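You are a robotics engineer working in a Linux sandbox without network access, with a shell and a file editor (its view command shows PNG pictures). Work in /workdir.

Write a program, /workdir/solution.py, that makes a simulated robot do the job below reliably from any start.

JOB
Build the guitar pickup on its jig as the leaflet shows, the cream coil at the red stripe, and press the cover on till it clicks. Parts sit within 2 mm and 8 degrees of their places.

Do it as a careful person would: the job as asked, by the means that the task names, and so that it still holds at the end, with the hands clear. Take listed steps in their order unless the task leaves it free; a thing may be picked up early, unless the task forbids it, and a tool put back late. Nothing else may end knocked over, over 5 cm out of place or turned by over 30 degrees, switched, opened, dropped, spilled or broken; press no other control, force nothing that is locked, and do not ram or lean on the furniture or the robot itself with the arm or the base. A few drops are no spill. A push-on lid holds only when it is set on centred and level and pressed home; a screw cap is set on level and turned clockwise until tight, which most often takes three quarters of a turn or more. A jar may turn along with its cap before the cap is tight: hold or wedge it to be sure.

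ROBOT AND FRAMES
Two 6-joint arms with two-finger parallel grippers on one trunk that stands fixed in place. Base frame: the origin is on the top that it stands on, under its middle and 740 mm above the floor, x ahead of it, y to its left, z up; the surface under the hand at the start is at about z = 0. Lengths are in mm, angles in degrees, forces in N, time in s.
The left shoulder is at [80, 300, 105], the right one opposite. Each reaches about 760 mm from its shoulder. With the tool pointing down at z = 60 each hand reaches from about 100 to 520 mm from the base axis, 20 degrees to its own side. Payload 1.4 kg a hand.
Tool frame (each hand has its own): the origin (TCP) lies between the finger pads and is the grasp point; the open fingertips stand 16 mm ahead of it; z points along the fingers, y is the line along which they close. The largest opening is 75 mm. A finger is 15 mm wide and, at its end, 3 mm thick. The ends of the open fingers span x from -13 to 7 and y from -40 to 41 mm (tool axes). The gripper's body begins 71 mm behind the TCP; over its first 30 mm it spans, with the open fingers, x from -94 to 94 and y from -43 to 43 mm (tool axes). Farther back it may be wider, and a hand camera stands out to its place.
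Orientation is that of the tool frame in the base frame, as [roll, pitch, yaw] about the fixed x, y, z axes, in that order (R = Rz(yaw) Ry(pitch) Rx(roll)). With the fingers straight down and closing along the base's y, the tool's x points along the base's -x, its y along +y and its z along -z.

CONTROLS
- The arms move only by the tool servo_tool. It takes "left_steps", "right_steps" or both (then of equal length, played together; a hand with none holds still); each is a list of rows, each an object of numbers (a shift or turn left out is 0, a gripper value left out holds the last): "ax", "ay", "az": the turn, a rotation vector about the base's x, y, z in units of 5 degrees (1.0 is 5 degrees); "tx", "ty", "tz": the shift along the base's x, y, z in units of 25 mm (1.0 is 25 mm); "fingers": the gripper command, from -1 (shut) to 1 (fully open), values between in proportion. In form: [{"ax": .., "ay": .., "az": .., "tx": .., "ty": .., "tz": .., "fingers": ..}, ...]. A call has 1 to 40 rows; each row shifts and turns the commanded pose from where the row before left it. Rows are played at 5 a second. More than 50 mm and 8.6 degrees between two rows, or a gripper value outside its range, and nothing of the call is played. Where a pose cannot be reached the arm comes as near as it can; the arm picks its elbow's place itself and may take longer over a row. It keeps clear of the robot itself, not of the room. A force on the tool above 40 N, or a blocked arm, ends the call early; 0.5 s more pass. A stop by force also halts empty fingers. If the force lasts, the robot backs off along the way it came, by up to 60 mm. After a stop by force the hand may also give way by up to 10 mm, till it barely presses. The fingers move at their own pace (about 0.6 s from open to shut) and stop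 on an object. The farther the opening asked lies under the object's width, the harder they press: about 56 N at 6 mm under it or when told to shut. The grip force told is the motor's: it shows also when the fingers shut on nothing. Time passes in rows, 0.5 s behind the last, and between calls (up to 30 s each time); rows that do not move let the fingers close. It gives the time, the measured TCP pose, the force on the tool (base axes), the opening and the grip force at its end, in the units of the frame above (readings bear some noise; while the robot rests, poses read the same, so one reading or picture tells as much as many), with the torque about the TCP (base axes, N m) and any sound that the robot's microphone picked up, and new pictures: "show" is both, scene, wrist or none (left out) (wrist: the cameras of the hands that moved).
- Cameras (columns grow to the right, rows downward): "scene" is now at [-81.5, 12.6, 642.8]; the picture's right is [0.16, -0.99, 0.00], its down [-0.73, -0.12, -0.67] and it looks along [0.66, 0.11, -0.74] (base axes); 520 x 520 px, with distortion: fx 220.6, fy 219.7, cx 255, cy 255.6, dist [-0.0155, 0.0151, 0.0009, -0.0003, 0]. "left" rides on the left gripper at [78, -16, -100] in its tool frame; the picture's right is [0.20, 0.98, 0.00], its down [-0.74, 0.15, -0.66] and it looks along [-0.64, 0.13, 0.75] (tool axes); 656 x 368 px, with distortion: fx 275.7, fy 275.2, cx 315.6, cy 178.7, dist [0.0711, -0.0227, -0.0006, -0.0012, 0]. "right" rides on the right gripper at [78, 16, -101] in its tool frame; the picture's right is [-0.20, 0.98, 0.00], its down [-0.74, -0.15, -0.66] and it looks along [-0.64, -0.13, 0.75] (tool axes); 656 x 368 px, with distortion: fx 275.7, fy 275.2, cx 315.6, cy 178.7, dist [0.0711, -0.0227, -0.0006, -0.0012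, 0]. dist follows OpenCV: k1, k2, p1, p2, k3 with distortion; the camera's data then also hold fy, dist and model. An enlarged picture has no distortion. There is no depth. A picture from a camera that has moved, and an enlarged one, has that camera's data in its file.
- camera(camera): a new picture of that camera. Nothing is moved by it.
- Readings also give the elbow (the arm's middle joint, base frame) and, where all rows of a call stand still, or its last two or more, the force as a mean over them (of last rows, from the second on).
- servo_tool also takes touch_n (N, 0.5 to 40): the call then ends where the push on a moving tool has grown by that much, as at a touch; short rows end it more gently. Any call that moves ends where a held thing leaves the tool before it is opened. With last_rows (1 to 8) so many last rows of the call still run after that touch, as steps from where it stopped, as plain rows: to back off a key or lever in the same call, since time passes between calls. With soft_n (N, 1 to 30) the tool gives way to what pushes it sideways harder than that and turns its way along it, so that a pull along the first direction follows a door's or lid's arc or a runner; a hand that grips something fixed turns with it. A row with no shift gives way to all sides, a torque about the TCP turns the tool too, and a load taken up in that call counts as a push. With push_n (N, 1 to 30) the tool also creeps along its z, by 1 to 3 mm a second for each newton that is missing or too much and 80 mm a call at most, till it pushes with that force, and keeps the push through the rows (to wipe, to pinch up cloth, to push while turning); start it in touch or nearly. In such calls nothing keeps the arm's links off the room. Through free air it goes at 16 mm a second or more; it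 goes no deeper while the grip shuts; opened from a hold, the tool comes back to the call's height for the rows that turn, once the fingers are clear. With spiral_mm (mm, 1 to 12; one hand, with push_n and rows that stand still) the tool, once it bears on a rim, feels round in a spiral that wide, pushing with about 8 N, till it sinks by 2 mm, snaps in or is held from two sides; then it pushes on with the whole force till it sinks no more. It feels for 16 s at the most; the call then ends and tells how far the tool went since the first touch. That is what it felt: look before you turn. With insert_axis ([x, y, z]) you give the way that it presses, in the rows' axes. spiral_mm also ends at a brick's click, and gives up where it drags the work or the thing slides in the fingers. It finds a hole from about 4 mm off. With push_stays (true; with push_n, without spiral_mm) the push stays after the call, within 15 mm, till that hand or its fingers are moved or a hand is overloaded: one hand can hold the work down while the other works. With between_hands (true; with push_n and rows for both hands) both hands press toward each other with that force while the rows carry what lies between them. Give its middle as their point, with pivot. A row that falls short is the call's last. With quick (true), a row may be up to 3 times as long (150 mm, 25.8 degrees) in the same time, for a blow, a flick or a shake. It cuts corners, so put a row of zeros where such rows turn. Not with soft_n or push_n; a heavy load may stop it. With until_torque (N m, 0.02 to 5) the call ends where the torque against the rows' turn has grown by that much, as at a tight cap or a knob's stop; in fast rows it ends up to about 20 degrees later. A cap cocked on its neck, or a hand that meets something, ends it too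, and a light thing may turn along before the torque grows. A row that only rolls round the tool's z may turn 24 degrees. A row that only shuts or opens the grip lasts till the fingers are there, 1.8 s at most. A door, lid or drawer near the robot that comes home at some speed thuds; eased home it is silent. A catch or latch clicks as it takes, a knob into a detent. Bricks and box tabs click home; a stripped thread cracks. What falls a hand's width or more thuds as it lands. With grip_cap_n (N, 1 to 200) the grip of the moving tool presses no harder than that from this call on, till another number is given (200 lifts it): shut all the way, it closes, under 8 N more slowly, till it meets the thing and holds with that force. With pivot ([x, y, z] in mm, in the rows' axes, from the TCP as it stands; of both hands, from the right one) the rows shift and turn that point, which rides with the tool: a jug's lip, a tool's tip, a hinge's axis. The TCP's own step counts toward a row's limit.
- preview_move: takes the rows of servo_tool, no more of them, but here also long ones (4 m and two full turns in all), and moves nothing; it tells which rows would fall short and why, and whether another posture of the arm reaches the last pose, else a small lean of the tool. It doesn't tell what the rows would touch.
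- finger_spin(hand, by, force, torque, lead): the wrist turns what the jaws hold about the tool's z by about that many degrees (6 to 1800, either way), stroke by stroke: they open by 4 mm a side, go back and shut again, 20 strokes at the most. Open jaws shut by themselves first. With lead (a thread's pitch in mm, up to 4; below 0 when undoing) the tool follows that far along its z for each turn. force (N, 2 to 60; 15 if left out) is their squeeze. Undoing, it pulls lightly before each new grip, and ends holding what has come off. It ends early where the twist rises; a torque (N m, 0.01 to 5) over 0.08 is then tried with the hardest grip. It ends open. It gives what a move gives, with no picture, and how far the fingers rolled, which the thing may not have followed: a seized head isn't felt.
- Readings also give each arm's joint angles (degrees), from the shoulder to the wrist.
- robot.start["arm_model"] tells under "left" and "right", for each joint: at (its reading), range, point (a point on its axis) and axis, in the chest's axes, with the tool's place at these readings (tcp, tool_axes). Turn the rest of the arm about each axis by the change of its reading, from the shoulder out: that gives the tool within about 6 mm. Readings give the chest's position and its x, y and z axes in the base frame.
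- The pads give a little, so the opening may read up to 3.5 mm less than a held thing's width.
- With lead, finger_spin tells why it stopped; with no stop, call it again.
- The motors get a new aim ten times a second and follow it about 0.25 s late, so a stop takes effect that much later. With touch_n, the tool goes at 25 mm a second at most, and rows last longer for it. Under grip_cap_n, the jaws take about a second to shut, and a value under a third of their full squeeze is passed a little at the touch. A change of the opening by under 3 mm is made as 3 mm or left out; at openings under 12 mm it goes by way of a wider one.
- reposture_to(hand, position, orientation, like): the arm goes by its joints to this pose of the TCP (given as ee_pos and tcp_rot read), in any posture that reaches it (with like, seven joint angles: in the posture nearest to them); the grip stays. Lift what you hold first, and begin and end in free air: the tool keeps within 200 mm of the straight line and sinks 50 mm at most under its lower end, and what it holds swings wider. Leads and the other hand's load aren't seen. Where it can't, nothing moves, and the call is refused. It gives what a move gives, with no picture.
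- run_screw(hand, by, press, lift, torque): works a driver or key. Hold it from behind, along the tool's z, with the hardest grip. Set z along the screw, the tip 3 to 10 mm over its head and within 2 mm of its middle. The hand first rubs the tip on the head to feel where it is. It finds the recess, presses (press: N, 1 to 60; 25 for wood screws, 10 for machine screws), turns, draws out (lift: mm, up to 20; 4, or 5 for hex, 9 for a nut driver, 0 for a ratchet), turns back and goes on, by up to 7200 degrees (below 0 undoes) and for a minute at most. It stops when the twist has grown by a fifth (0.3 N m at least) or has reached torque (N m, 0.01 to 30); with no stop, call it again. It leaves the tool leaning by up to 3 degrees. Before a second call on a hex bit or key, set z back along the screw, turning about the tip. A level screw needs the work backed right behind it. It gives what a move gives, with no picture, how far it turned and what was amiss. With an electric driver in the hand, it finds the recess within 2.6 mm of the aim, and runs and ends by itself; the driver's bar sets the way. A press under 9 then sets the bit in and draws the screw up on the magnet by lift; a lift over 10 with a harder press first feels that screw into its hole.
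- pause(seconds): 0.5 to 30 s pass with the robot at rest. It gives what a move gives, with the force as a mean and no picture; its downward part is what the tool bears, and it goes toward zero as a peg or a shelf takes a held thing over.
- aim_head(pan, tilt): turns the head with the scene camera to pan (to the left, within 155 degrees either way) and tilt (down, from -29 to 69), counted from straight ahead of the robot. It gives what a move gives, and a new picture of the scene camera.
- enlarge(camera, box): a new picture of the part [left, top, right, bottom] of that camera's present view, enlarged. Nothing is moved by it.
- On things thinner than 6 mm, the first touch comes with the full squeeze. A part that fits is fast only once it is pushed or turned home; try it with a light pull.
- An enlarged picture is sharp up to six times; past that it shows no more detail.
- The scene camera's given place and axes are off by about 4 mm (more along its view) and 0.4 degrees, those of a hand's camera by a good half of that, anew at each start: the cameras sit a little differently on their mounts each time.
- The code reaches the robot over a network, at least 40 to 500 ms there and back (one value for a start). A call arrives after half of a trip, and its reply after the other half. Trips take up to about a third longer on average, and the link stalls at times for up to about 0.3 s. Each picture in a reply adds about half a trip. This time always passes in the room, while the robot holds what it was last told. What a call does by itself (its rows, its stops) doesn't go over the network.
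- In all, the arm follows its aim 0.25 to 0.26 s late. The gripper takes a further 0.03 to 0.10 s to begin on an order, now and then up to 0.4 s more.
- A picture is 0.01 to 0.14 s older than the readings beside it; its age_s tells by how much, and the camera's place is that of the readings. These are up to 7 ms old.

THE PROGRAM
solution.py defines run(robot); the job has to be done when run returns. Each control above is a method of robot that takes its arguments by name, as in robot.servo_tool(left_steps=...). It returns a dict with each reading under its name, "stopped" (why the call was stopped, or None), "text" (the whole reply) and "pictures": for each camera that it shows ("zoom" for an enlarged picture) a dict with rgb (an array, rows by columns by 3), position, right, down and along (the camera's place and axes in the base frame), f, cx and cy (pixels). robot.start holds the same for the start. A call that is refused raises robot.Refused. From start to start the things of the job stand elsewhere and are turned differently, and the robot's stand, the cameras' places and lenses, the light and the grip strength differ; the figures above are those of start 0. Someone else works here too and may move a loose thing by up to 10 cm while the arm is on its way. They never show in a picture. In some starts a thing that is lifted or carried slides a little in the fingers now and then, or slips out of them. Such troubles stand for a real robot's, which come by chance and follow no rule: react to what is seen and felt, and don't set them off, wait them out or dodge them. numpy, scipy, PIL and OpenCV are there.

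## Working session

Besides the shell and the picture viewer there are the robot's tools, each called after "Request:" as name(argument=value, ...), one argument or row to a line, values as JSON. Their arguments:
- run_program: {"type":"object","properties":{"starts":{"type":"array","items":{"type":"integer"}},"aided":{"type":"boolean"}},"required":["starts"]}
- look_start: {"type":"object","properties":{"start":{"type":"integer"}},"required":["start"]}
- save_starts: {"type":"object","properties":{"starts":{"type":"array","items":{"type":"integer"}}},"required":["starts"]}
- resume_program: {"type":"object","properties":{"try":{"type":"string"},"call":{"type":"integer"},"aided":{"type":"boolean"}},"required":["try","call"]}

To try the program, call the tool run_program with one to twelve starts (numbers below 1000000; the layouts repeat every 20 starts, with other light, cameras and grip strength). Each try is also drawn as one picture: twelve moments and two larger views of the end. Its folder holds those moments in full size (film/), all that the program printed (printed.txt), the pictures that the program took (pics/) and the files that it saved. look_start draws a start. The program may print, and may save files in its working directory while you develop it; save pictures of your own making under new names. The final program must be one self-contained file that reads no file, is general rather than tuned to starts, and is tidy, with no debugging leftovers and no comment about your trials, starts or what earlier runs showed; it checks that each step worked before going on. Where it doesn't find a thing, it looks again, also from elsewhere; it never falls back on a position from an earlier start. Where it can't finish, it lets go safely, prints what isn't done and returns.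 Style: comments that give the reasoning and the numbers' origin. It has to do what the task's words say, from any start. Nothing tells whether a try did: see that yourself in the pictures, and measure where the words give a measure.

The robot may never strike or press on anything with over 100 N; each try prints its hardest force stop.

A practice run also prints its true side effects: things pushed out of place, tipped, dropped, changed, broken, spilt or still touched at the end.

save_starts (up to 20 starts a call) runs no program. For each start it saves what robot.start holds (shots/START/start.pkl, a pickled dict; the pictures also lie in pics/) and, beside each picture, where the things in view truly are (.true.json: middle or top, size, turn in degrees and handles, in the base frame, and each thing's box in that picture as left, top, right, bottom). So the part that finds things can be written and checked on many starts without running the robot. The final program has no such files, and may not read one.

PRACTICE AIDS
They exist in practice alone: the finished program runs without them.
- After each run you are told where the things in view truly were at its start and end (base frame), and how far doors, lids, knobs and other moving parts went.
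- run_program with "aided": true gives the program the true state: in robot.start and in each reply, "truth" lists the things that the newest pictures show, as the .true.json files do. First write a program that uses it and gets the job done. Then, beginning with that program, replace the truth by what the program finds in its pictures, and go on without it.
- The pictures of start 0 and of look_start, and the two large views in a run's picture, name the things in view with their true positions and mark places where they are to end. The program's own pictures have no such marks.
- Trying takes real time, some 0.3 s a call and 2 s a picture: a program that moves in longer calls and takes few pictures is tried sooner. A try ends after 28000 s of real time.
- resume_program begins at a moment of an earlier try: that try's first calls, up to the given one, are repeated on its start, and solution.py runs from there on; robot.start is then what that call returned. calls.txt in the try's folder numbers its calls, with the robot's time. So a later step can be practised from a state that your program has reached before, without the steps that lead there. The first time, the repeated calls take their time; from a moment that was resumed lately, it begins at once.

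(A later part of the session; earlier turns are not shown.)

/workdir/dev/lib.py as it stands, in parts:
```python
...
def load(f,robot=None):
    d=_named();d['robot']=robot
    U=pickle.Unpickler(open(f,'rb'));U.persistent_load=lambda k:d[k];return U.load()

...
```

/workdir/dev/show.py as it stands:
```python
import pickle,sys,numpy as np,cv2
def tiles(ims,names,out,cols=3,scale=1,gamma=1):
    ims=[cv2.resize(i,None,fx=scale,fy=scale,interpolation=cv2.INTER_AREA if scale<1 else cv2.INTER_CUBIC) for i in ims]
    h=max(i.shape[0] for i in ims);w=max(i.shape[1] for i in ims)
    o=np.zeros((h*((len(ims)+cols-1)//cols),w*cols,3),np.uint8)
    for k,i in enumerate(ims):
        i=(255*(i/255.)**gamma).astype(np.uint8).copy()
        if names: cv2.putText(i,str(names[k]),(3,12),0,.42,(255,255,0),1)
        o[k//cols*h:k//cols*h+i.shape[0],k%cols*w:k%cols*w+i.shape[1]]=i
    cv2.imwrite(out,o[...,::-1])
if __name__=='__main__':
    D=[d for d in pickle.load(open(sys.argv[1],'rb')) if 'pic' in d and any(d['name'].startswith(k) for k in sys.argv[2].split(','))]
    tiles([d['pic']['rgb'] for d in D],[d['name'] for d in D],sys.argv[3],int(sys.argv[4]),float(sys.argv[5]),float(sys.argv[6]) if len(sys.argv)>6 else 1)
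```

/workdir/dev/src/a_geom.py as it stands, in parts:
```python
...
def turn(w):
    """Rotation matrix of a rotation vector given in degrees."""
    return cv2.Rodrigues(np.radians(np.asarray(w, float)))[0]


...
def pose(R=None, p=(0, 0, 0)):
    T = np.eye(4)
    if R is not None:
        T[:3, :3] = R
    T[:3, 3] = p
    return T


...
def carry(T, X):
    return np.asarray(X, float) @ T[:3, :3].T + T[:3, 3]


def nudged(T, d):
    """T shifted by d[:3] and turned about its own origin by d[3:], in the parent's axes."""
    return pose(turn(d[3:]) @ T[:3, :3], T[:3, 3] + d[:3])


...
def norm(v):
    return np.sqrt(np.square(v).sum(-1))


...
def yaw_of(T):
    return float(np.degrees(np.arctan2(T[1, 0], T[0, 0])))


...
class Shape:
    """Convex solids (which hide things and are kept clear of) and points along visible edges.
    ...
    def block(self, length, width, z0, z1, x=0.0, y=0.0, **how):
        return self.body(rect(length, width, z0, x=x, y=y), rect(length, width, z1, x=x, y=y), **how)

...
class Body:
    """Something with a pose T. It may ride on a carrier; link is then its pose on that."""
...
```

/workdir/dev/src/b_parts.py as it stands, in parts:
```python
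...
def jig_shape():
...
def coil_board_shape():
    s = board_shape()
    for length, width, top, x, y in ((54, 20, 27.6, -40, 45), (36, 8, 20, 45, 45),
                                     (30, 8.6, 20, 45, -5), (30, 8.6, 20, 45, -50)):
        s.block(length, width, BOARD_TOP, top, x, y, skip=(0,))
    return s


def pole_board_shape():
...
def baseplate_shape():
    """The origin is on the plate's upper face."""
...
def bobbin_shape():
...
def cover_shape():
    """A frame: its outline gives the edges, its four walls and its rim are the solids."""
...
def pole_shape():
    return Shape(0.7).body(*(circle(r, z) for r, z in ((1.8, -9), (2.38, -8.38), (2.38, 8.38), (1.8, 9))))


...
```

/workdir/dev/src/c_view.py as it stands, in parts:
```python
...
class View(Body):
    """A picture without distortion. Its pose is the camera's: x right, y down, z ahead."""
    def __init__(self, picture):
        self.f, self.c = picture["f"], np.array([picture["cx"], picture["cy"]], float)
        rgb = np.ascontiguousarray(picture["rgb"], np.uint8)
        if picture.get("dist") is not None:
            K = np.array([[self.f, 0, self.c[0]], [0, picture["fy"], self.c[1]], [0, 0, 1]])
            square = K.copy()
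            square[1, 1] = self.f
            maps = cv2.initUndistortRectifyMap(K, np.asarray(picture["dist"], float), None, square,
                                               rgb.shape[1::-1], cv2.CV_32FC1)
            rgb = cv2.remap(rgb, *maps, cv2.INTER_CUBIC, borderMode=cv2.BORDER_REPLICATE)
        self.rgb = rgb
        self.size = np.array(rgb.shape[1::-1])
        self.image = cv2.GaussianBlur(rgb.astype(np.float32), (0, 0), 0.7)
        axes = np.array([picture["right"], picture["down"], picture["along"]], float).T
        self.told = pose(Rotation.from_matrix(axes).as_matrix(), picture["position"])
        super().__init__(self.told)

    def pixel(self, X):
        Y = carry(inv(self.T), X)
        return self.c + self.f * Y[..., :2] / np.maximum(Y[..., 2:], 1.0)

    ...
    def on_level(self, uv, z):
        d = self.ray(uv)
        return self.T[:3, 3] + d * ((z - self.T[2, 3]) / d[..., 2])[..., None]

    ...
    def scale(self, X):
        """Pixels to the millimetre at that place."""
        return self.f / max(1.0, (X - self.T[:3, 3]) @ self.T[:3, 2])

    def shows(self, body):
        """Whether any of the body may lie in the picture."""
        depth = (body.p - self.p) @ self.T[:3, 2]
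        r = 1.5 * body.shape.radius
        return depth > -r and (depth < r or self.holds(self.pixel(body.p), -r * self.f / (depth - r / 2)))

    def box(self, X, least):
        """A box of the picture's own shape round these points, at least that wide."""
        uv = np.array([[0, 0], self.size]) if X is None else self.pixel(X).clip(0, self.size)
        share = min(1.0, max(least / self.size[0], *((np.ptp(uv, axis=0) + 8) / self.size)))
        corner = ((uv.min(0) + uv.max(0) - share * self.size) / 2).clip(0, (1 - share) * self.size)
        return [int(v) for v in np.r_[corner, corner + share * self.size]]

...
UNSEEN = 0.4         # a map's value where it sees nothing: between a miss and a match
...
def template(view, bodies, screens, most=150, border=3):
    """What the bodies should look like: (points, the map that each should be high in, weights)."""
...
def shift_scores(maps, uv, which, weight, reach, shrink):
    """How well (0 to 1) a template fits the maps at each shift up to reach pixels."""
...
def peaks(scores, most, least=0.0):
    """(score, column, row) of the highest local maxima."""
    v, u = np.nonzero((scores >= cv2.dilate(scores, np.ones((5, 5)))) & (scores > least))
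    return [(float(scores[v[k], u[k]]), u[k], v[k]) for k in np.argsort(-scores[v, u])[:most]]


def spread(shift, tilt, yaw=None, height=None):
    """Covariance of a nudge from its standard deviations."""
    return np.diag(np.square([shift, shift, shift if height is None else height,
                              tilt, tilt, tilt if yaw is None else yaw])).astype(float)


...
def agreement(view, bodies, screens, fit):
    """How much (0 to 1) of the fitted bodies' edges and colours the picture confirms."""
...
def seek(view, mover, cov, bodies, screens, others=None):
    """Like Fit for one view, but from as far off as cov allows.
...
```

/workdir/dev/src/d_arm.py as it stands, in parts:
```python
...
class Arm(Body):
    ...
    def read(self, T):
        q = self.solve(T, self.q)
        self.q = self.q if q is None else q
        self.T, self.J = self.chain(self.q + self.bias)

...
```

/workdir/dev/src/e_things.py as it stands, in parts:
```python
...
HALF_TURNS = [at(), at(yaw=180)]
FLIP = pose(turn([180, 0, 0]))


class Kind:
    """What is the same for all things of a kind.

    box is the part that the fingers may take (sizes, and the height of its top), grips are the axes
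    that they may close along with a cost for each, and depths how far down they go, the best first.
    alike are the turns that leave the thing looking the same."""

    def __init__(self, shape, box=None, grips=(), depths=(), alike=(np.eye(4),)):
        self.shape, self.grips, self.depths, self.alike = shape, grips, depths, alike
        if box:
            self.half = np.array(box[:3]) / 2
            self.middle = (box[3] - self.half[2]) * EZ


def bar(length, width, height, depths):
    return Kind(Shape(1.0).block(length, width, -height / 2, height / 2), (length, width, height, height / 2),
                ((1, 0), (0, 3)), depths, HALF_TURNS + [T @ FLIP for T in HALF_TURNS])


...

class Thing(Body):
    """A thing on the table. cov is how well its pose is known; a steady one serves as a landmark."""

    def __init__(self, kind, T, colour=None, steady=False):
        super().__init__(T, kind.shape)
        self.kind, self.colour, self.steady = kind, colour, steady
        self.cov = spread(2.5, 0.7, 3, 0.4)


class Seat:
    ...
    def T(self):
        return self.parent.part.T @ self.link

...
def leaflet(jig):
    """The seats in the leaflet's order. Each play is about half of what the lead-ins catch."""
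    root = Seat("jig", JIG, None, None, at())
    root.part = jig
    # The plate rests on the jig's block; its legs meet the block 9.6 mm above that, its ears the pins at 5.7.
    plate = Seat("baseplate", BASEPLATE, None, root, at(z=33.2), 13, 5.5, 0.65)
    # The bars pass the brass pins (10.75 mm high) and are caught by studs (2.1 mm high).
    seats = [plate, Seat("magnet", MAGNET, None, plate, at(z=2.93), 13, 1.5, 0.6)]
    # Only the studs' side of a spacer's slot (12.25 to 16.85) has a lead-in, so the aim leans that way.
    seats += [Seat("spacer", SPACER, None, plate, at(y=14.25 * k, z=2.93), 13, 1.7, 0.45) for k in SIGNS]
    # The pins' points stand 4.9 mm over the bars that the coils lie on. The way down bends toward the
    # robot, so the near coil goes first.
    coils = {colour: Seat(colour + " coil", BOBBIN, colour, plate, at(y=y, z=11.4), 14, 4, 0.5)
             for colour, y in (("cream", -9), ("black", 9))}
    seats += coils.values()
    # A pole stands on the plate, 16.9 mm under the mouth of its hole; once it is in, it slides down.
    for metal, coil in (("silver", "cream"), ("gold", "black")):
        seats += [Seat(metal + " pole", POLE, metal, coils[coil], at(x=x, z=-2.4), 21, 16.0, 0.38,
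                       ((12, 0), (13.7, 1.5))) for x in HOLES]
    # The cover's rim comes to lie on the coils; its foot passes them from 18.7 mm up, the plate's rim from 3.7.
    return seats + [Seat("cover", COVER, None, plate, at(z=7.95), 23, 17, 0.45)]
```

```bash
cd /workdir
cat > dev/src/g_find.py <<'E'
# ---------------------------------------------------------------- finding things

def overhead(views, low, high, scale):
    """Pictures taken from one place, joined and redrawn as if the camera looked straight down on the
    table from corner low to corner high, at scale pixels to the millimetre."""
    eye = views[0].p
    size = np.round((np.array(high) - low)[::-1] * scale).astype(int)
    c = (high - eye[:2])[::-1] * scale
    K, R = np.array([[scale * eye[2], 0, c[0]], [0, scale * eye[2], c[1]], [0, 0, 1]]), np.c_[-EY, -EX, -EZ]
    total = np.zeros((size[1], size[0], 4), np.float32)
    for view in views:
        H = np.array([[view.f, 0, view.c[0]], [0, view.f, view.c[1]], [0, 0, 1]]) @ view.T[:3, :3].T @ R @ np.linalg.inv(K)
        # Each picture fades out toward its border, so that seams make no edges.
        u, v = (np.minimum(np.arange(n), np.arange(n)[::-1]).clip(0, 25).astype(np.float32) for n in view.size)
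        weighted = np.dstack([view.rgb, np.ones_like(view.rgb[..., 0])]) * np.outer(v, u)[..., None]
        total += cv2.warpPerspective(weighted, H, tuple(size), flags=cv2.INTER_CUBIC | cv2.WARP_INVERSE_MAP)
    seen = total[..., 3] > 1
    rgb = np.where(seen[..., None], total[..., :3] / np.maximum(total[..., 3:], 1), 0)
    top = View(dict(rgb=rgb.round().clip(0, 255), f=K[0, 0], cx=c[0], cy=c[1], position=eye,
                    right=R[:, 0], down=R[:, 1], along=R[:, 2]))
    top.unseen = cv2.dilate((~seen).astype(np.uint8), np.ones((7, 7)))
    return top
E
cat >> dev/lib.py <<'E'
def survey_data(s):
    d=pickle.load(open(glob.glob(f'/workdir/runs/02[34]_start{s}/survey.pkl')[0],'rb'))
    return View(d['scene']),[View(p) for p in d['tiles']],d['truth']
E
cat > /tmp/t.py <<'E'
import sys; sys.path.insert(0,'/workdir/dev')
from lib import *
ims=[]
for s in (2,10):
    sc,tl,tr=survey_data(s);t=time.time()
    top=overhead(tl,np.array([60,-560]),np.array([540,560]),1.75);print(time.time()-t,top.size,len(tl),len([t for t in tr if 'pole piece' in t['name'] and 'board' not in t['name']]),[t for t in tr if 'jig' in t['name'] or 'leaf' in t['name']])
    ims.append(top.rgb)
cv2.imwrite('/tmp/a.png',np.vstack(ims)[...,::-1])
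E
python3 /tmp/t.py
```

```text
0.5240018367767334 [1960  840] 13 12 []
0.40109801292419434 [1960  840] 12 12 []
```

View /tmp/a.png

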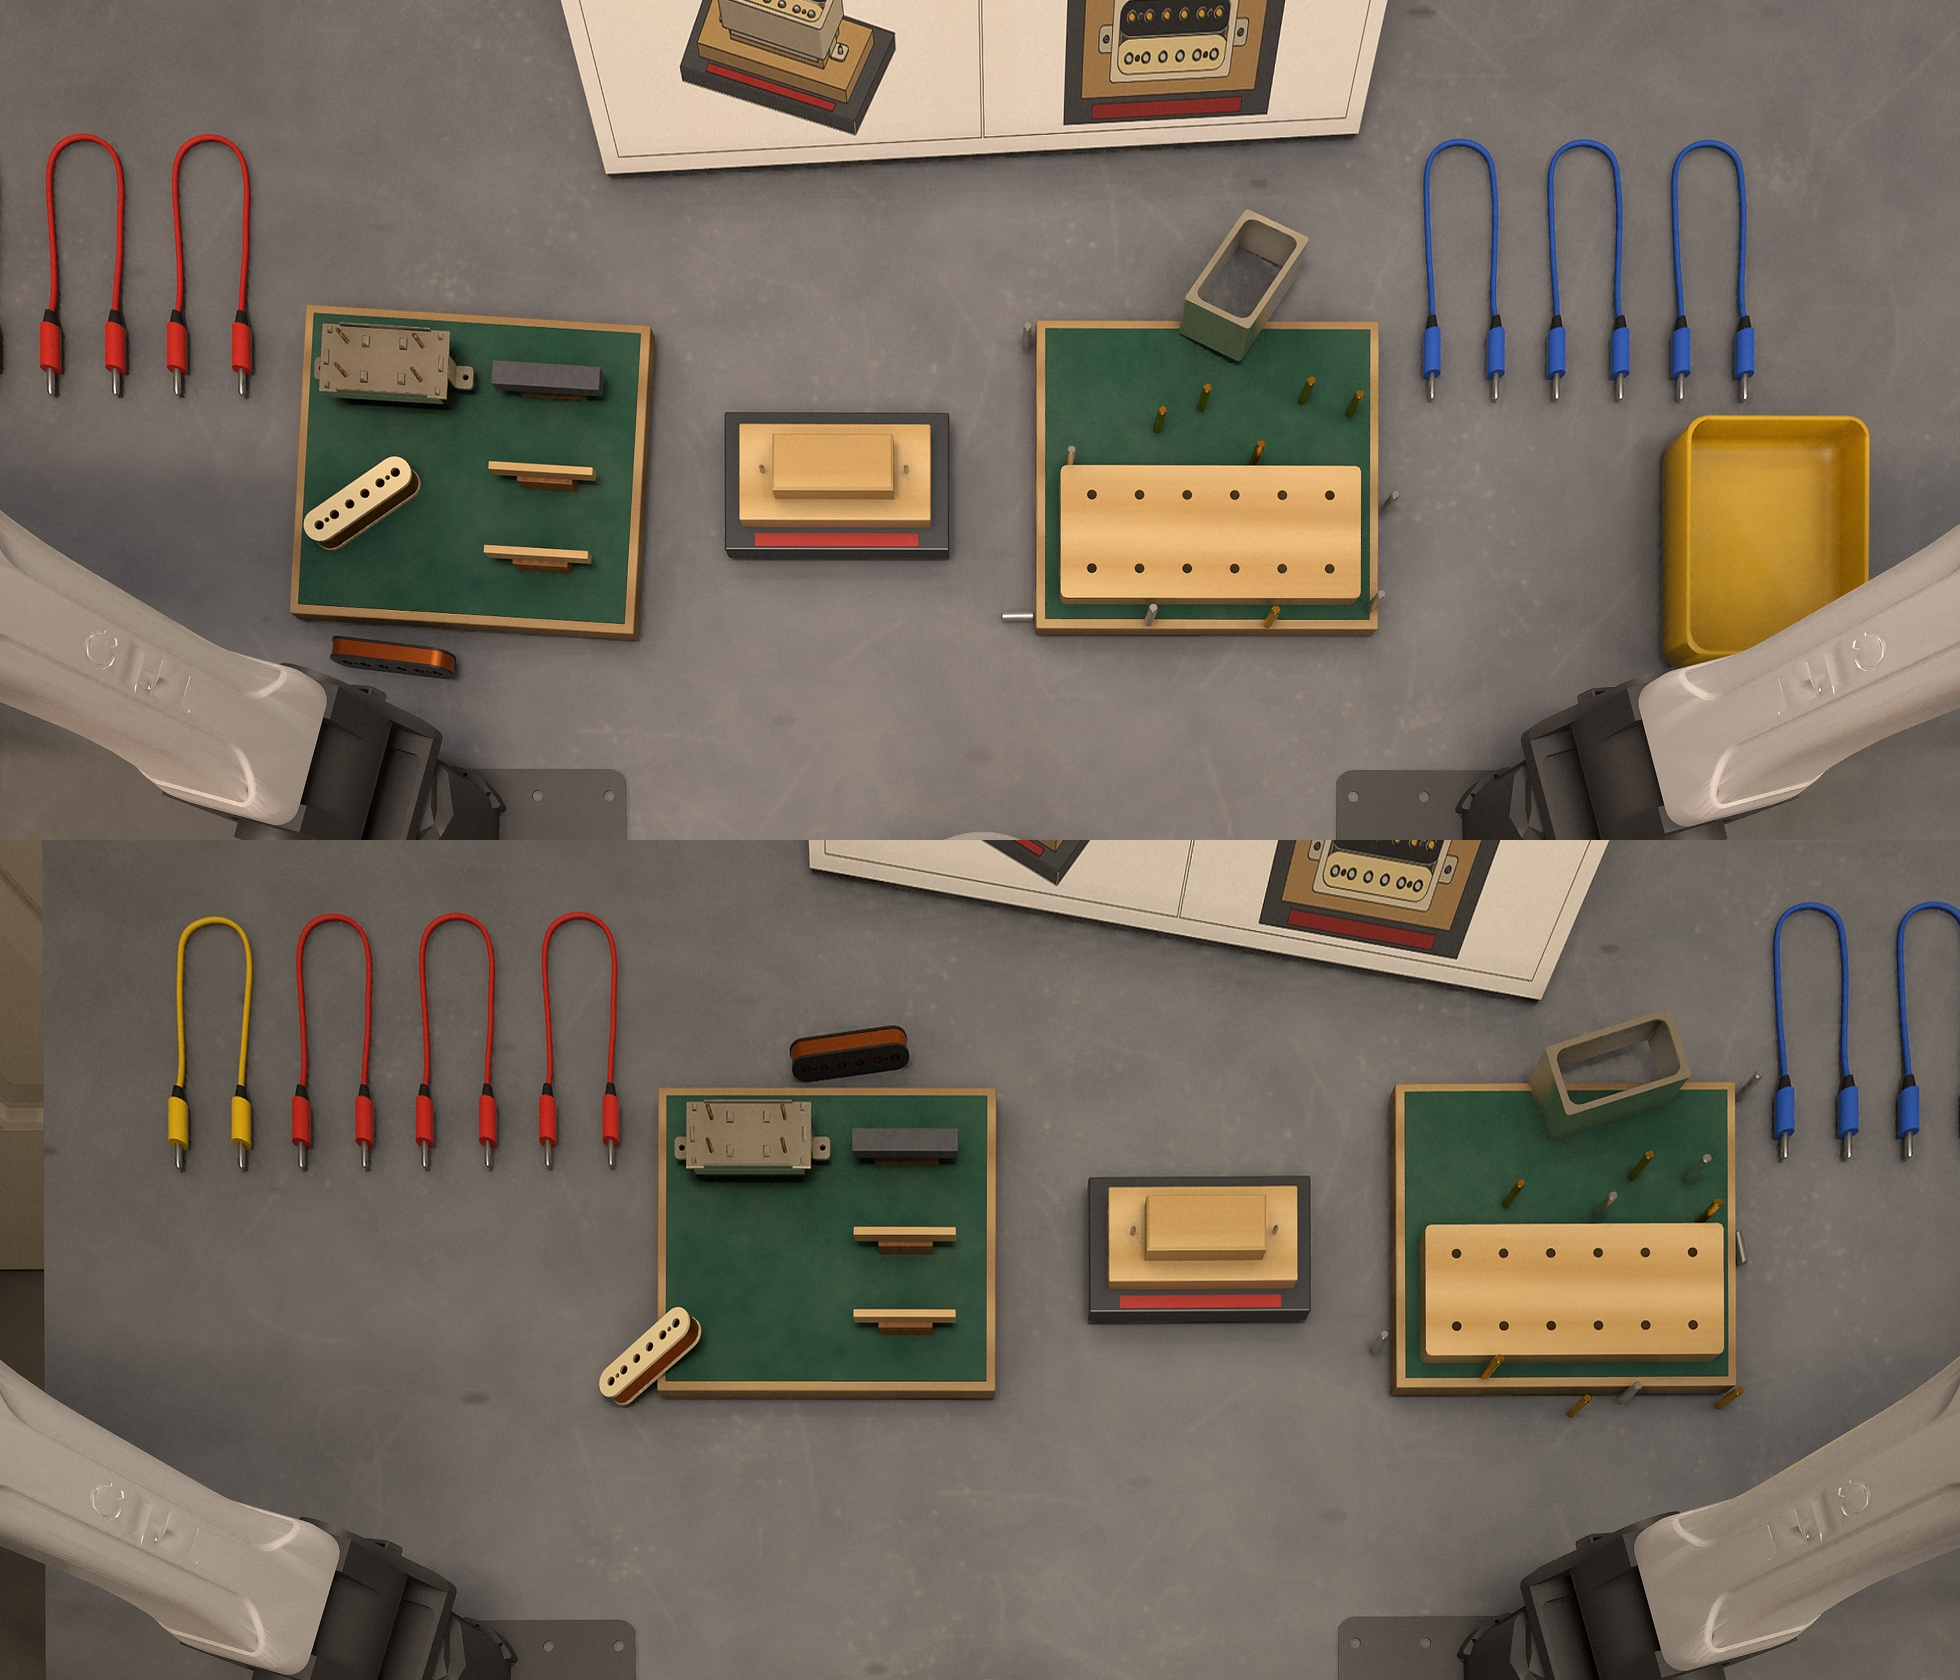

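```bash
cd /workdir; python3 - <<'E'
import sys; sys.path.insert(0,'/workdir/dev')
from lib import *
S=pickle.load(open('shots/2/start.pkl','rb'))
m=S['arm_model']['left'];print(np.array(m['range']).tolist());print(np.array(m['point']).round().tolist(),m['tcp'],m['at'])
ims=[]
for s in (1,6,9,11,14,17):
    sc,tl,tr=survey_data(s)
    b=[t for t in tr if t['name']=='pole piece board'][0]['centre']
    top=overhead(tl,np.array([b[0]-120,b[1]-140]),np.array([b[0]+150,b[1]+130]),2)
    ims.append(top.rgb)
    print(s,[(t['name'][0],[int(c) for c in t['centre']],t['tilt']) for t in tr if 'pole piece' in t['name'] and t['tilt']>3],sum('pole piece' in t['name'] for t in tr)-1)
tiles(ims,(1,6,9,11,14,17),'/tmp/a.png',3,1)
E
```

```text
[[-148.0, 173.0], [-88.0, 118.0], [0.0, 0.0], [2.0, 175.0], [-88.0, 88.0], [2.0, 178.0], [-118.0, 118.0]]
[[60.0, 300.0, -41.0], [80.0, 300.0, 0.0], [80.0, 300.0, 0.0], [192.0, 299.0, 239.0], [444.0, 297.0, 249.0], [483.0, 296.0, 175.0], [443.0, 296.0, 140.0]] [398.0, 294.3, 9.2] [0.5, 25.21, 0.0, 76.27, 79.11, 89.24, 0.74]Traceback (most recent call last):
  File "<stdin>", line 8, in <module>
IndexError: list index out of range
```

View /tmp/a.png

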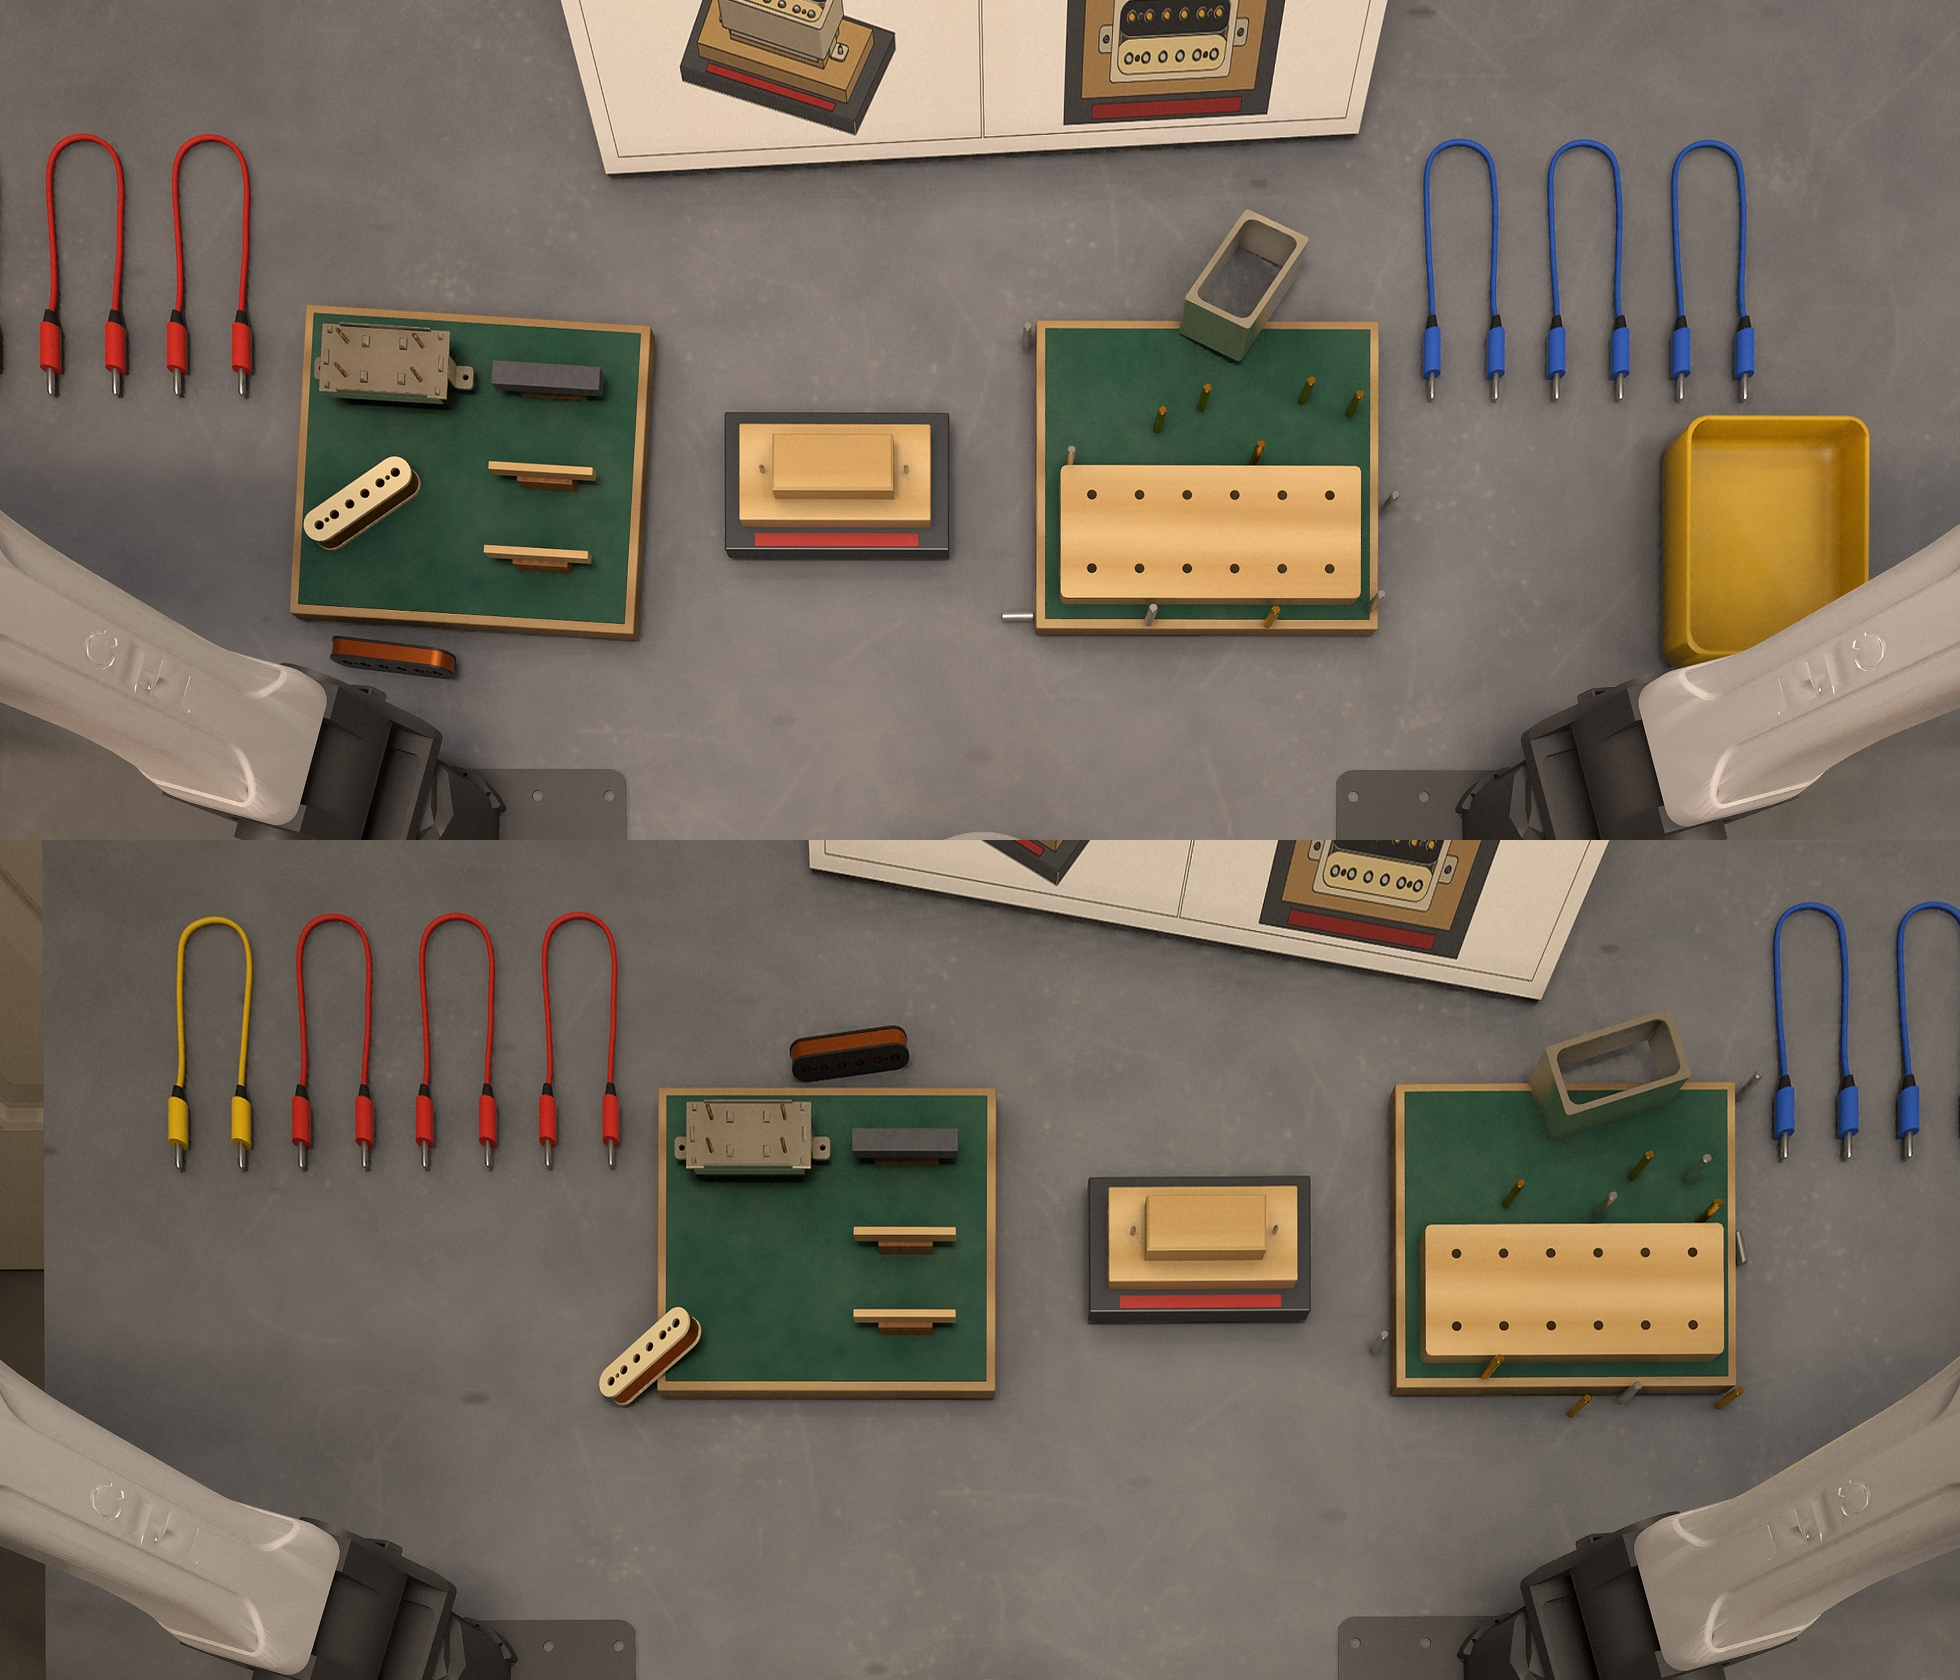

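```bash
cd /workdir; rm /tmp/a.png; python3 - <<'E'
import sys; sys.path.insert(0,'/workdir/dev')
from lib import *
ims=[]
for s in range(20):
    sc,tl,tr=survey_data(s)
    P=[t for t in tr if 'pole piece' in t['name'] and 'board' not in t['name']]
    b=[t for t in tr if 'tray' in t['name']][0]['centre'];b=(b[0]+40,b[1]+307)
    print(s,len(P),[(t['name'][0],int(t['centre'][0]-b[0]),int(t['centre'][1]-b[1]),int(t['centre'][2]),t['yaw'],t['tilt']) for t in P if t['tilt']>3])
    if s in (1,6,11,14):
        top=overhead(tl,np.array([b[0]-110,b[1]-130]),np.array([b[0]+140,b[1]+125]),2)
        ims.append(top.rgb)
tiles(ims,(1,6,11,14),'/tmp/a.png',2,1)
E
```

```text
0 12 [('s', 14, -19, 14, 107.0, 90)]
1 12 [('s', -52, -119, 2, 27.0, 90)]
2 12 [('s', -75, 105, 2, -179.0, 90)]
3 12 [('g', -83, -105, 2, 0.0, 90)]
4 11 [('s', 54, 106, 2, 180.0, 90)]
5 11 []
6 12 [('s', 89, 92, 9, -163.0, 27), ('s', 59, 105, 2, 0.0, 90), ('g', 18, 105, 2, -1.0, 90)]
7 12 []
8 12 []
9 11 []
10 12 [('s', -3, -103, 2, -78.0, 90)]
11 12 [('g', 95, -62, 2, -90.0, 90), ('g', 95, -38, 2, -90.0, 90), ('s', -19, -105, 2, -4.0, 90), ('g', -106, -27, 2, 104.0, 90)]
12 12 []
13 12 [('g', -25, 105, 2, 0.0, 90)]
14 12 [('s', 95, -61, 2, -102.0, 90)]
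15 11 [('s', -59, 104, 2, -180.0, 90)]
16 12 [('s', -6, 104, 2, -180.0, 90), ('s', 49, 105, 2, -179.0, 90)]
17 12 [('g', -94, -95, 2, 90.0, 90)]
18 12 [('g', -47, 105, 2, -1.0, 90)]
19 12 [('g', -68, 112, 2, -164.0, 90), ('g', -74, -57, 21, 83.0, 27)]
```

View /tmp/a.png

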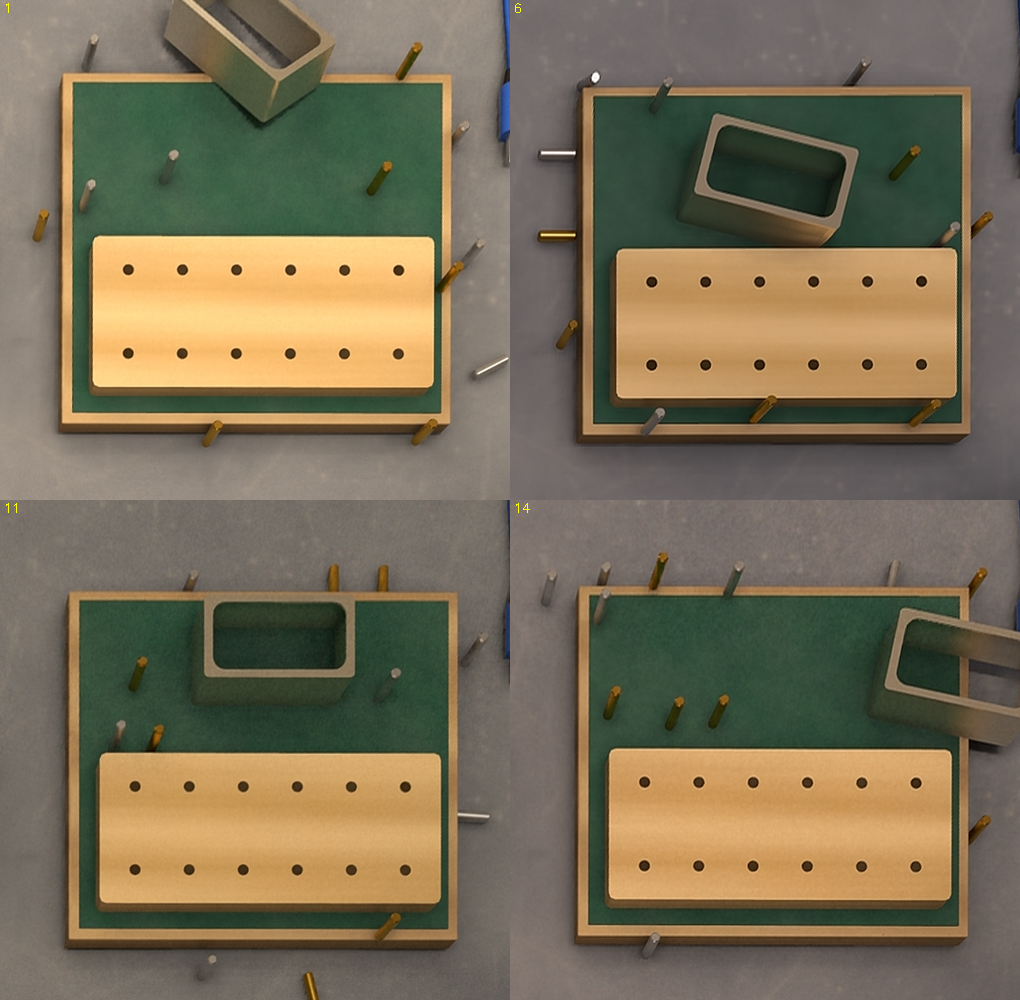

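```bash
cd /workdir; python3 - <<'E'
import re
p='dev/src/e_things.py';s=open(p).read()
a=s.index('class Kind:');b=s.index('class Thing')
s=s[:a]+'''UPRIGHT, SIDEWAYS, OVERTURNED = [(0, 0, 0)], [(90, 0, 0), (-90, 0, 0)], [(180, 0, 0)]
PROPPED = [(17, 0, 0), (-17, 0, 0), (0, 17, 0), (0, -17, 0)]   # with one side or end on a board's edge


def rests(faces, step=6, span=180):
    """The orientations of a thing that is tipped by one of these turns and then faces any way."""
    return [turn(yaw * EZ) @ turn(face) for face in faces for yaw in range(0, span, step)]


class Kind:
    """What is the same for all things of a kind.

    rests are the orientations that it is looked for in, and alike the turns that leave it looking the
    same. box is the part that the fingers may take (sizes, and the height of its top), grips are the
    axes that they may close along with a cost for each, and depths how far down they go, the best first."""

    def __init__(self, shape, rests, alike=(np.eye(4),), box=None, grips=(), depths=()):
        self.shape, self.rests, self.alike, self.grips, self.depths = shape, rests, alike, grips, depths
        if box:
            self.half = np.array(box[:3]) / 2
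            self.middle = (box[3] - self.half[2]) * EZ


def bar(length, width, height, depths):
    return Kind(Shape(1.0).block(length, width, -height / 2, height / 2), rests(UPRIGHT + SIDEWAYS[:1] + PROPPED[2:]),
                ANY_SIDE_UP, (length, width, height, height / 2), ((1, 0), (0, 3), (2, 0.5)), depths)


JIG, COIL_BOARD, POLE_BOARD = (Kind(shape, rests(UPRIGHT, 6, 360))
                               for shape in (jig_shape(), coil_board_shape(), pole_board_shape()))
BASEPLATE = Kind(baseplate_shape(), rests(UPRIGHT + PROPPED + OVERTURNED), HALF_TURNS,
                 (68, 36, 6.8, 1.9), ((1, 0), (0, 4)), (9, 6.5, 4.5))
MAGNET = bar(58, 12.3, 5.85, (4.3, 3.2))
SPACER = bar(56, 4, 5.85, (3.2, 2.6))
BOBBIN = Kind(bobbin_shape(), rests(UPRIGHT + PROPPED + SIDEWAYS[:1]), ANY_SIDE_UP,
              (66.7, 17.3, 11.04, 5.52), ((0, 0), (1, 0.5), (2, 0.5)), (10.3, 8, 5))
COVER = Kind(cover_shape(), rests(UPRIGHT + PROPPED + SIDEWAYS + OVERTURNED), HALF_TURNS,
             (71, 39, 19.54, 9.77), ((1, 0), (2, 0.5), (0, 6)), (10, 6.5, 4))
POLE = Kind(pole_shape(), [np.eye(3)] + rests(SIDEWAYS[:1], 12) + rests([(27, 0, 0)], 30, 360),
            [at(yaw=yaw) @ T for yaw in range(0, 360, 15) for T in (at(), FLIP)],
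            (4.76, 4.76, 18, 9), ((1, 0), (2, 2)), (6, 8, 4.2))


'''+s[b:]
s=s.replace('''FLIP = pose(turn([180, 0, 0]))

''','''FLIP = pose(turn([180, 0, 0]))
ANY_SIDE_UP = HALF_TURNS + [T @ FLIP for T in HALF_TURNS]''').replace('at(z=7.95)','at(z=8.8)')
s=s.replace('HALF_TURNS]\nUPRIGHT','HALF_TURNS]\nUPRIGHT')
open(p,'w').write(s)
p='dev/src/c_view.py';s=open(p).read()
s=s.replace('''        self.size = np.array(rgb.shape[1::-1])
''','''        self.size = np.array(rgb.shape[1::-1])
        self.foreign = np.zeros(rgb.shape[:2], np.uint8)   # pixels known to show no part
''')
open(p,'w').write(s)
E
head -12 dev/src/e_things.py
cat > dev/src/g_find.py <<'E'
# ---------------------------------------------------------------- finding things

NEAR_CORNER, FAR_CORNER = np.array([60, -560]), np.array([540, 560])   # the table before both hands


def overhead(views, scale=1.75):
    """Pictures taken from one place, joined and redrawn as if the camera looked straight down on the
    table, at scale pixels to the millimetre: as many as the scene camera has when enlarged six times."""
    eye = views[0].p
    size = np.round((FAR_CORNER - NEAR_CORNER)[::-1] * scale).astype(int)
    f, c, R = scale * eye[2], (FAR_CORNER - eye[:2])[::-1] * scale, np.c_[-EY, -EX, -EZ]
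    total = np.zeros((size[1], size[0], 4), np.float32)
    for view in views:
        H = matrix(view.f, view.c) @ view.T[:3, :3].T @ R @ np.linalg.inv(matrix(f, c))
        # Each picture fades out toward its border, so that seams make no edges.
        u, v = (np.minimum(np.arange(n), np.arange(n)[::-1]).clip(0, 25).astype(np.float32) for n in view.size)
        weighted = np.dstack([view.rgb, np.ones_like(view.rgb[..., 0])]) * np.outer(v, u)[..., None]
        total += cv2.warpPerspective(weighted, H, tuple(size), flags=cv2.INTER_CUBIC | cv2.WARP_INVERSE_MAP)
    top = View(dict(rgb=(total[..., :3] / np.maximum(total[..., 3:], 1)).round().clip(0, 255), f=f, cx=c[0], cy=c[1],
                    position=eye, right=R[:, 0], down=R[:, 1], along=R[:, 2]))
    top.foreign = grown(total[..., 3] < 1, 4)
    return top


def matrix(f, c):
    return np.array([[f, 0, c[0]], [0, f, c[1]], [0, 0, 1]])


def grown(mask, by):
    return cv2.dilate(mask.astype(np.uint8), cv2.getStructuringElement(cv2.MORPH_ELLIPSE, (2 * int(by) + 1,) * 2))


def blobs(mask, least):
    """The pixels (column, row) of each connected part of the mask with more than least of them, largest first."""
    n, labels, stats, _ = cv2.connectedComponentsWithStats(mask.astype(np.uint8))
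    area = stats[:, cv2.CC_STAT_AREA]
    return [np.argwhere(labels == k)[:, ::-1] for k in np.argsort(-area) if k and area[k] > least]


class Relief:
    """How high the table is covered, in cells of 1 mm."""

    def __init__(self, bodies=()):
        self.heights = np.zeros(FAR_CORNER - NEAR_CORNER, np.float32)
        tops = [carry(body.T, corners) for body in bodies for _, _, corners in body.shape.solids]
        for X in sorted(tops, key=lambda X: X[:, 2].max()):
            self.cover(X, X[:, 2].max())
        # What stands right at a wall is not to count as standing on it.
        self.heights = cv2.erode(self.heights, np.ones((3, 3)))

    def cover(self, X, height):
        outline = cv2.convexHull(np.round((X[:, :2] - NEAR_CORNER)[:, ::-1]).astype(np.int32))
        cv2.fillConvexPoly(self.heights, outline, float(height))

    def over(self, X):
        """The points' heights over what lies under them."""
        cell = np.round(X[..., :2] - NEAR_CORNER).astype(int).clip(0, np.array(self.heights.shape) - 1)
        return X[..., 2] - self.heights[cell[..., 0], cell[..., 1]]

    def landings(self, body, eye):
        """The poses along the line of sight at which the body rests on something, the highest first."""
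        X = carry(body.T, body.shape.edges[::len(body.shape.edges) // 250 + 1, :3])
        way = (eye - body.p) / (eye - body.p)[2]
        lifts = np.arange(56, -0.1, -0.5) - X[:, 2].min()
        gaps = self.over(X + lifts[:, None, None] * way).min(1)
        runs = itertools.groupby(range(len(gaps)), lambda k: abs(gaps[k]) < 0.8)
        best = [min(run, key=lambda k: abs(gaps[k])) for close, run in runs if close]
        return [nudged(body.T, np.r_[(lifts[k] - gaps[k]) * way, 0, 0, 0]) for k in best]


def unexplained(view, shrink, known, blind=()):
    """The view's maps without the edges of the known things, and empty where no part can be."""
    maps = view.maps(shrink, blind)
    screens = [(body, 0.2) for body in known]
    X, which, _ = template(view, [body for body in known if view.shows(body)], screens, 3000)
    u, v = np.round((view.pixel(X) + 0.5) / shrink - 0.5).astype(int).clip(0, np.array(maps.shape[:0:-1]) - 1).T
    for k in range(8):
        mask, alike = np.zeros(maps.shape[1:], np.uint8), (which < 8) & ((which - k + 1) % 8 < 3)
        mask[v[alike], u[alike]] = 1
        mask = grown(mask, max(2, 1.7 * view.scale(X[0]) / shrink) if len(X) else 0) > 0
        maps[k][mask] = np.minimum(maps[k][mask], UNSEEN / 2)
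    maps[:, cv2.resize(view.foreign, maps.shape[:0:-1], interpolation=cv2.INTER_NEAREST) > 0] = 0
    return maps


def sightings(view, maps, shrink, kind, cells, reach):
    """Rough poses, the best first, at which the maps show a thing of this kind within reach mm of the cells."""
    out, body = [], Body(np.eye(4), kind.shape)
    for centre in cells:
        r = reach * view.scale(centre)
        scores = []
        for R in kind.rests:
            body.T = pose(R, centre)
            X, which, weight = template(view, [body], (), 70, -r)
            scores.append(shift_scores(maps, view.pixel(X), which, weight, r, shrink))
        scores = np.array(scores)
        for score, u, v in peaks(scores.max(0), 10, 0.2):
            p = view.on_level(view.pixel(centre) + shrink * (np.array([u, v]) - scores.shape[1] // 2), centre[2])
            out.append((score, pose(kind.rests[scores[:, v, u].argmax()], p)))
    return sorted(out, key=lambda sighting: -sighting[0])
E
cat > /tmp/t.py <<'E'
import sys; sys.path.insert(0,'/workdir/dev')
from lib import *
for s in range(0,20,1):
    sc,tl,tr=survey_data(s);t=time.time()
    top=overhead(tl)
    maps=top.maps(5);t1=time.time()
    cells=[np.array([x,y,0.]) for x in (280,) for y in (-330,-110,110,330)]
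    out=[]
    for kind in (JIG,COIL_BOARD,POLE_BOARD):
        S=sightings(top,maps,5,kind,cells,120)
        b=Thing(kind,S[0][1]);fit=seek(top,b,spread(5,.4,4,1),[b],())
        out.append('%.2f %.2f %s %.0f a%.2f'%(S[0][0],[x[0] for x in S if norm(x[1][:3,3]-S[0][1][:3,3])>30][0],b.p.round(),yaw_of(b.T),agreement(top,[b],(),fit)))
    print(s,' | '.join(out),'%.1f'%(time.time()-t1))
E
python3 /tmp/t.py
```

```text
# ---------------------------------------------------------------- kinds of things

HALF_TURNS = [at(), at(yaw=180)]
FLIP = pose(turn([180, 0, 0]))
ANY_SIDE_UP = HALF_TURNS + [T @ FLIP for T in HALF_TURNS]
UPRIGHT, SIDEWAYS, OVERTURNED = [(0, 0, 0)], [(90, 0, 0), (-90, 0, 0)], [(180, 0, 0)]
PROPPED = [(17, 0, 0), (-17, 0, 0), (0, 17, 0), (0, -17, 0)]   # with one side or end on a board's edge


def rests(faces, step=6, span=180):
    """The orientations of a thing that is tipped by one of these turns and then faces any way."""
    return [turn(yaw * EZ) @ turn(face) for face in faces for yaw in range(0, span, step)]
0 0.97 0.80 [304.  80.   1.] -90 a0.90 | 0.94 0.88 [ 309. -125.    2.] 90 a0.80 | 0.90 0.75 [ 309. -125.    3.] -90 a0.94 4.4
1 0.96 0.72 [308. -18.   1.] -90 a0.88 | 0.92 0.81 [ 312. -223.    2.] 90 a0.72 | 0.94 0.70 [ 311. -223.    3.] -90 a0.92 4.5
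2 0.97 0.79 [258.  80.   1.] -90 a0.82 | 0.80 0.79 [ 261. -126.    2.] 90 a0.68 | 0.81 0.69 [ 260. -127.    5.] -90 a0.87 4.4
3 0.97 0.80 [296. -69.  -0.] -90 a0.91 | 0.95 0.83 [301. 136.   0.] -90 a0.84 | 0.90 0.80 [ 300. -274.    1.] -90 a0.90 4.7
4 0.96 0.80 [309.  30.  -0.] -90 a0.90 | 0.89 0.77 [ 311. -175.    1.] 90 a0.78 | 0.89 0.66 [ 311. -175.    1.] -90 a0.93 4.2
5 0.97 0.80 [ 245. -118.    1.] -90 a0.87 | 0.87 0.86 [ 250. -323.    2.] -90 a0.69 | 0.92 0.74 [ 249. -323.    3.] -90 a0.89 5.7
6 0.97 0.80 [ 302. -121.    0.] -90 a0.92 | 0.90 0.88 [306.  84.   0.] -90 a0.85 | 0.93 0.77 [ 306. -326.    2.] -90 a0.95 4.2
7 0.96 0.72 [301. -24.  -1.] -90 a0.88 | 0.91 0.87 [ 305. -229.   -0.] 90 a0.76 | 0.93 0.75 [ 305. -229.    0.] -90 a0.92 4.6
8 0.97 0.80 [302.  82.  -0.] -90 a0.89 | 0.85 0.78 [ 307. -123.   -1.] 90 a0.80 | 0.85 0.70 [ 307. -123.   -1.] -90 a0.93 4.8
9 0.97 0.80 [301.  79.   0.] -90 a0.91 | 0.91 0.91 [ 305. -126.    0.] 90 a0.81 | 0.90 0.77 [ 305. -127.    0.] -90 a0.94 4.6
10 0.97 0.79 [ 301. -123.   -0.] -90 a0.92 | 0.88 0.88 [305.  86.   0.] -90 a0.82 | 0.93 0.75 [ 306. -328.    2.] -90 a0.94 4.8
11 0.97 0.72 [300. -21.   1.] -90 a0.90 | 0.90 0.87 [ 304. -226.    2.] 90 a0.75 | 0.94 0.76 [ 303. -226.    3.] -90 a0.91 5.2
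12 0.97 0.80 [301.  79.  -0.] -90 a0.89 | 0.91 0.86 [ 306. -126.   -1.] 90 a0.80 | 0.90 0.74 [ 305. -126.   -0.] -90 a0.92 6.2
13 0.97 0.79 [302.  77.  -0.] -90 a0.91 | 0.85 0.83 [ 306. -128.    0.] 90 a0.80 | 0.86 0.72 [ 305. -128.    0.] -90 a0.94 4.9
14 0.96 0.72 [302. -20.   1.] -90 a0.86 | 0.89 0.88 [307. 186.   2.] -90 a0.75 | 0.94 0.76 [ 305. -226.    4.] -90 a0.89 5.5
15 0.96 0.72 [306. -17.   1.] -90 a0.83 | 0.90 0.85 [309. 190.   2.] -90 a0.74 | 0.91 0.77 [ 309. -223.    4.] -90 a0.85 6.4
16 0.96 0.78 [251. -69.   1.] -90 a0.91 | 0.89 0.84 [ 256. -274.    2.] 90 a0.74 | 0.94 0.73 [ 255. -274.    3.] -90 a0.92 4.9
17 0.96 0.80 [256. -72.   0.] -90 a0.89 | 0.95 0.88 [260. 133.  -0.] -90 a0.86 | 0.93 0.81 [ 261. -277.    1.] -90 a0.92 6.3
18 0.96 0.71 [301. -17.   1.] -90 a0.82 | 0.89 0.74 [ 306. -223.    2.] 90 a0.69 | 0.92 0.66 [ 304. -223.    4.] -90 a0.87 6.0
19 0.96 0.80 [ 300. -117.    0.] -90 a0.90 | 0.86 0.85 [303.  89.   2.] -90 a0.80 | 0.90 0.73 [ 305. -322.    1.] -90 a0.95 5.1
```

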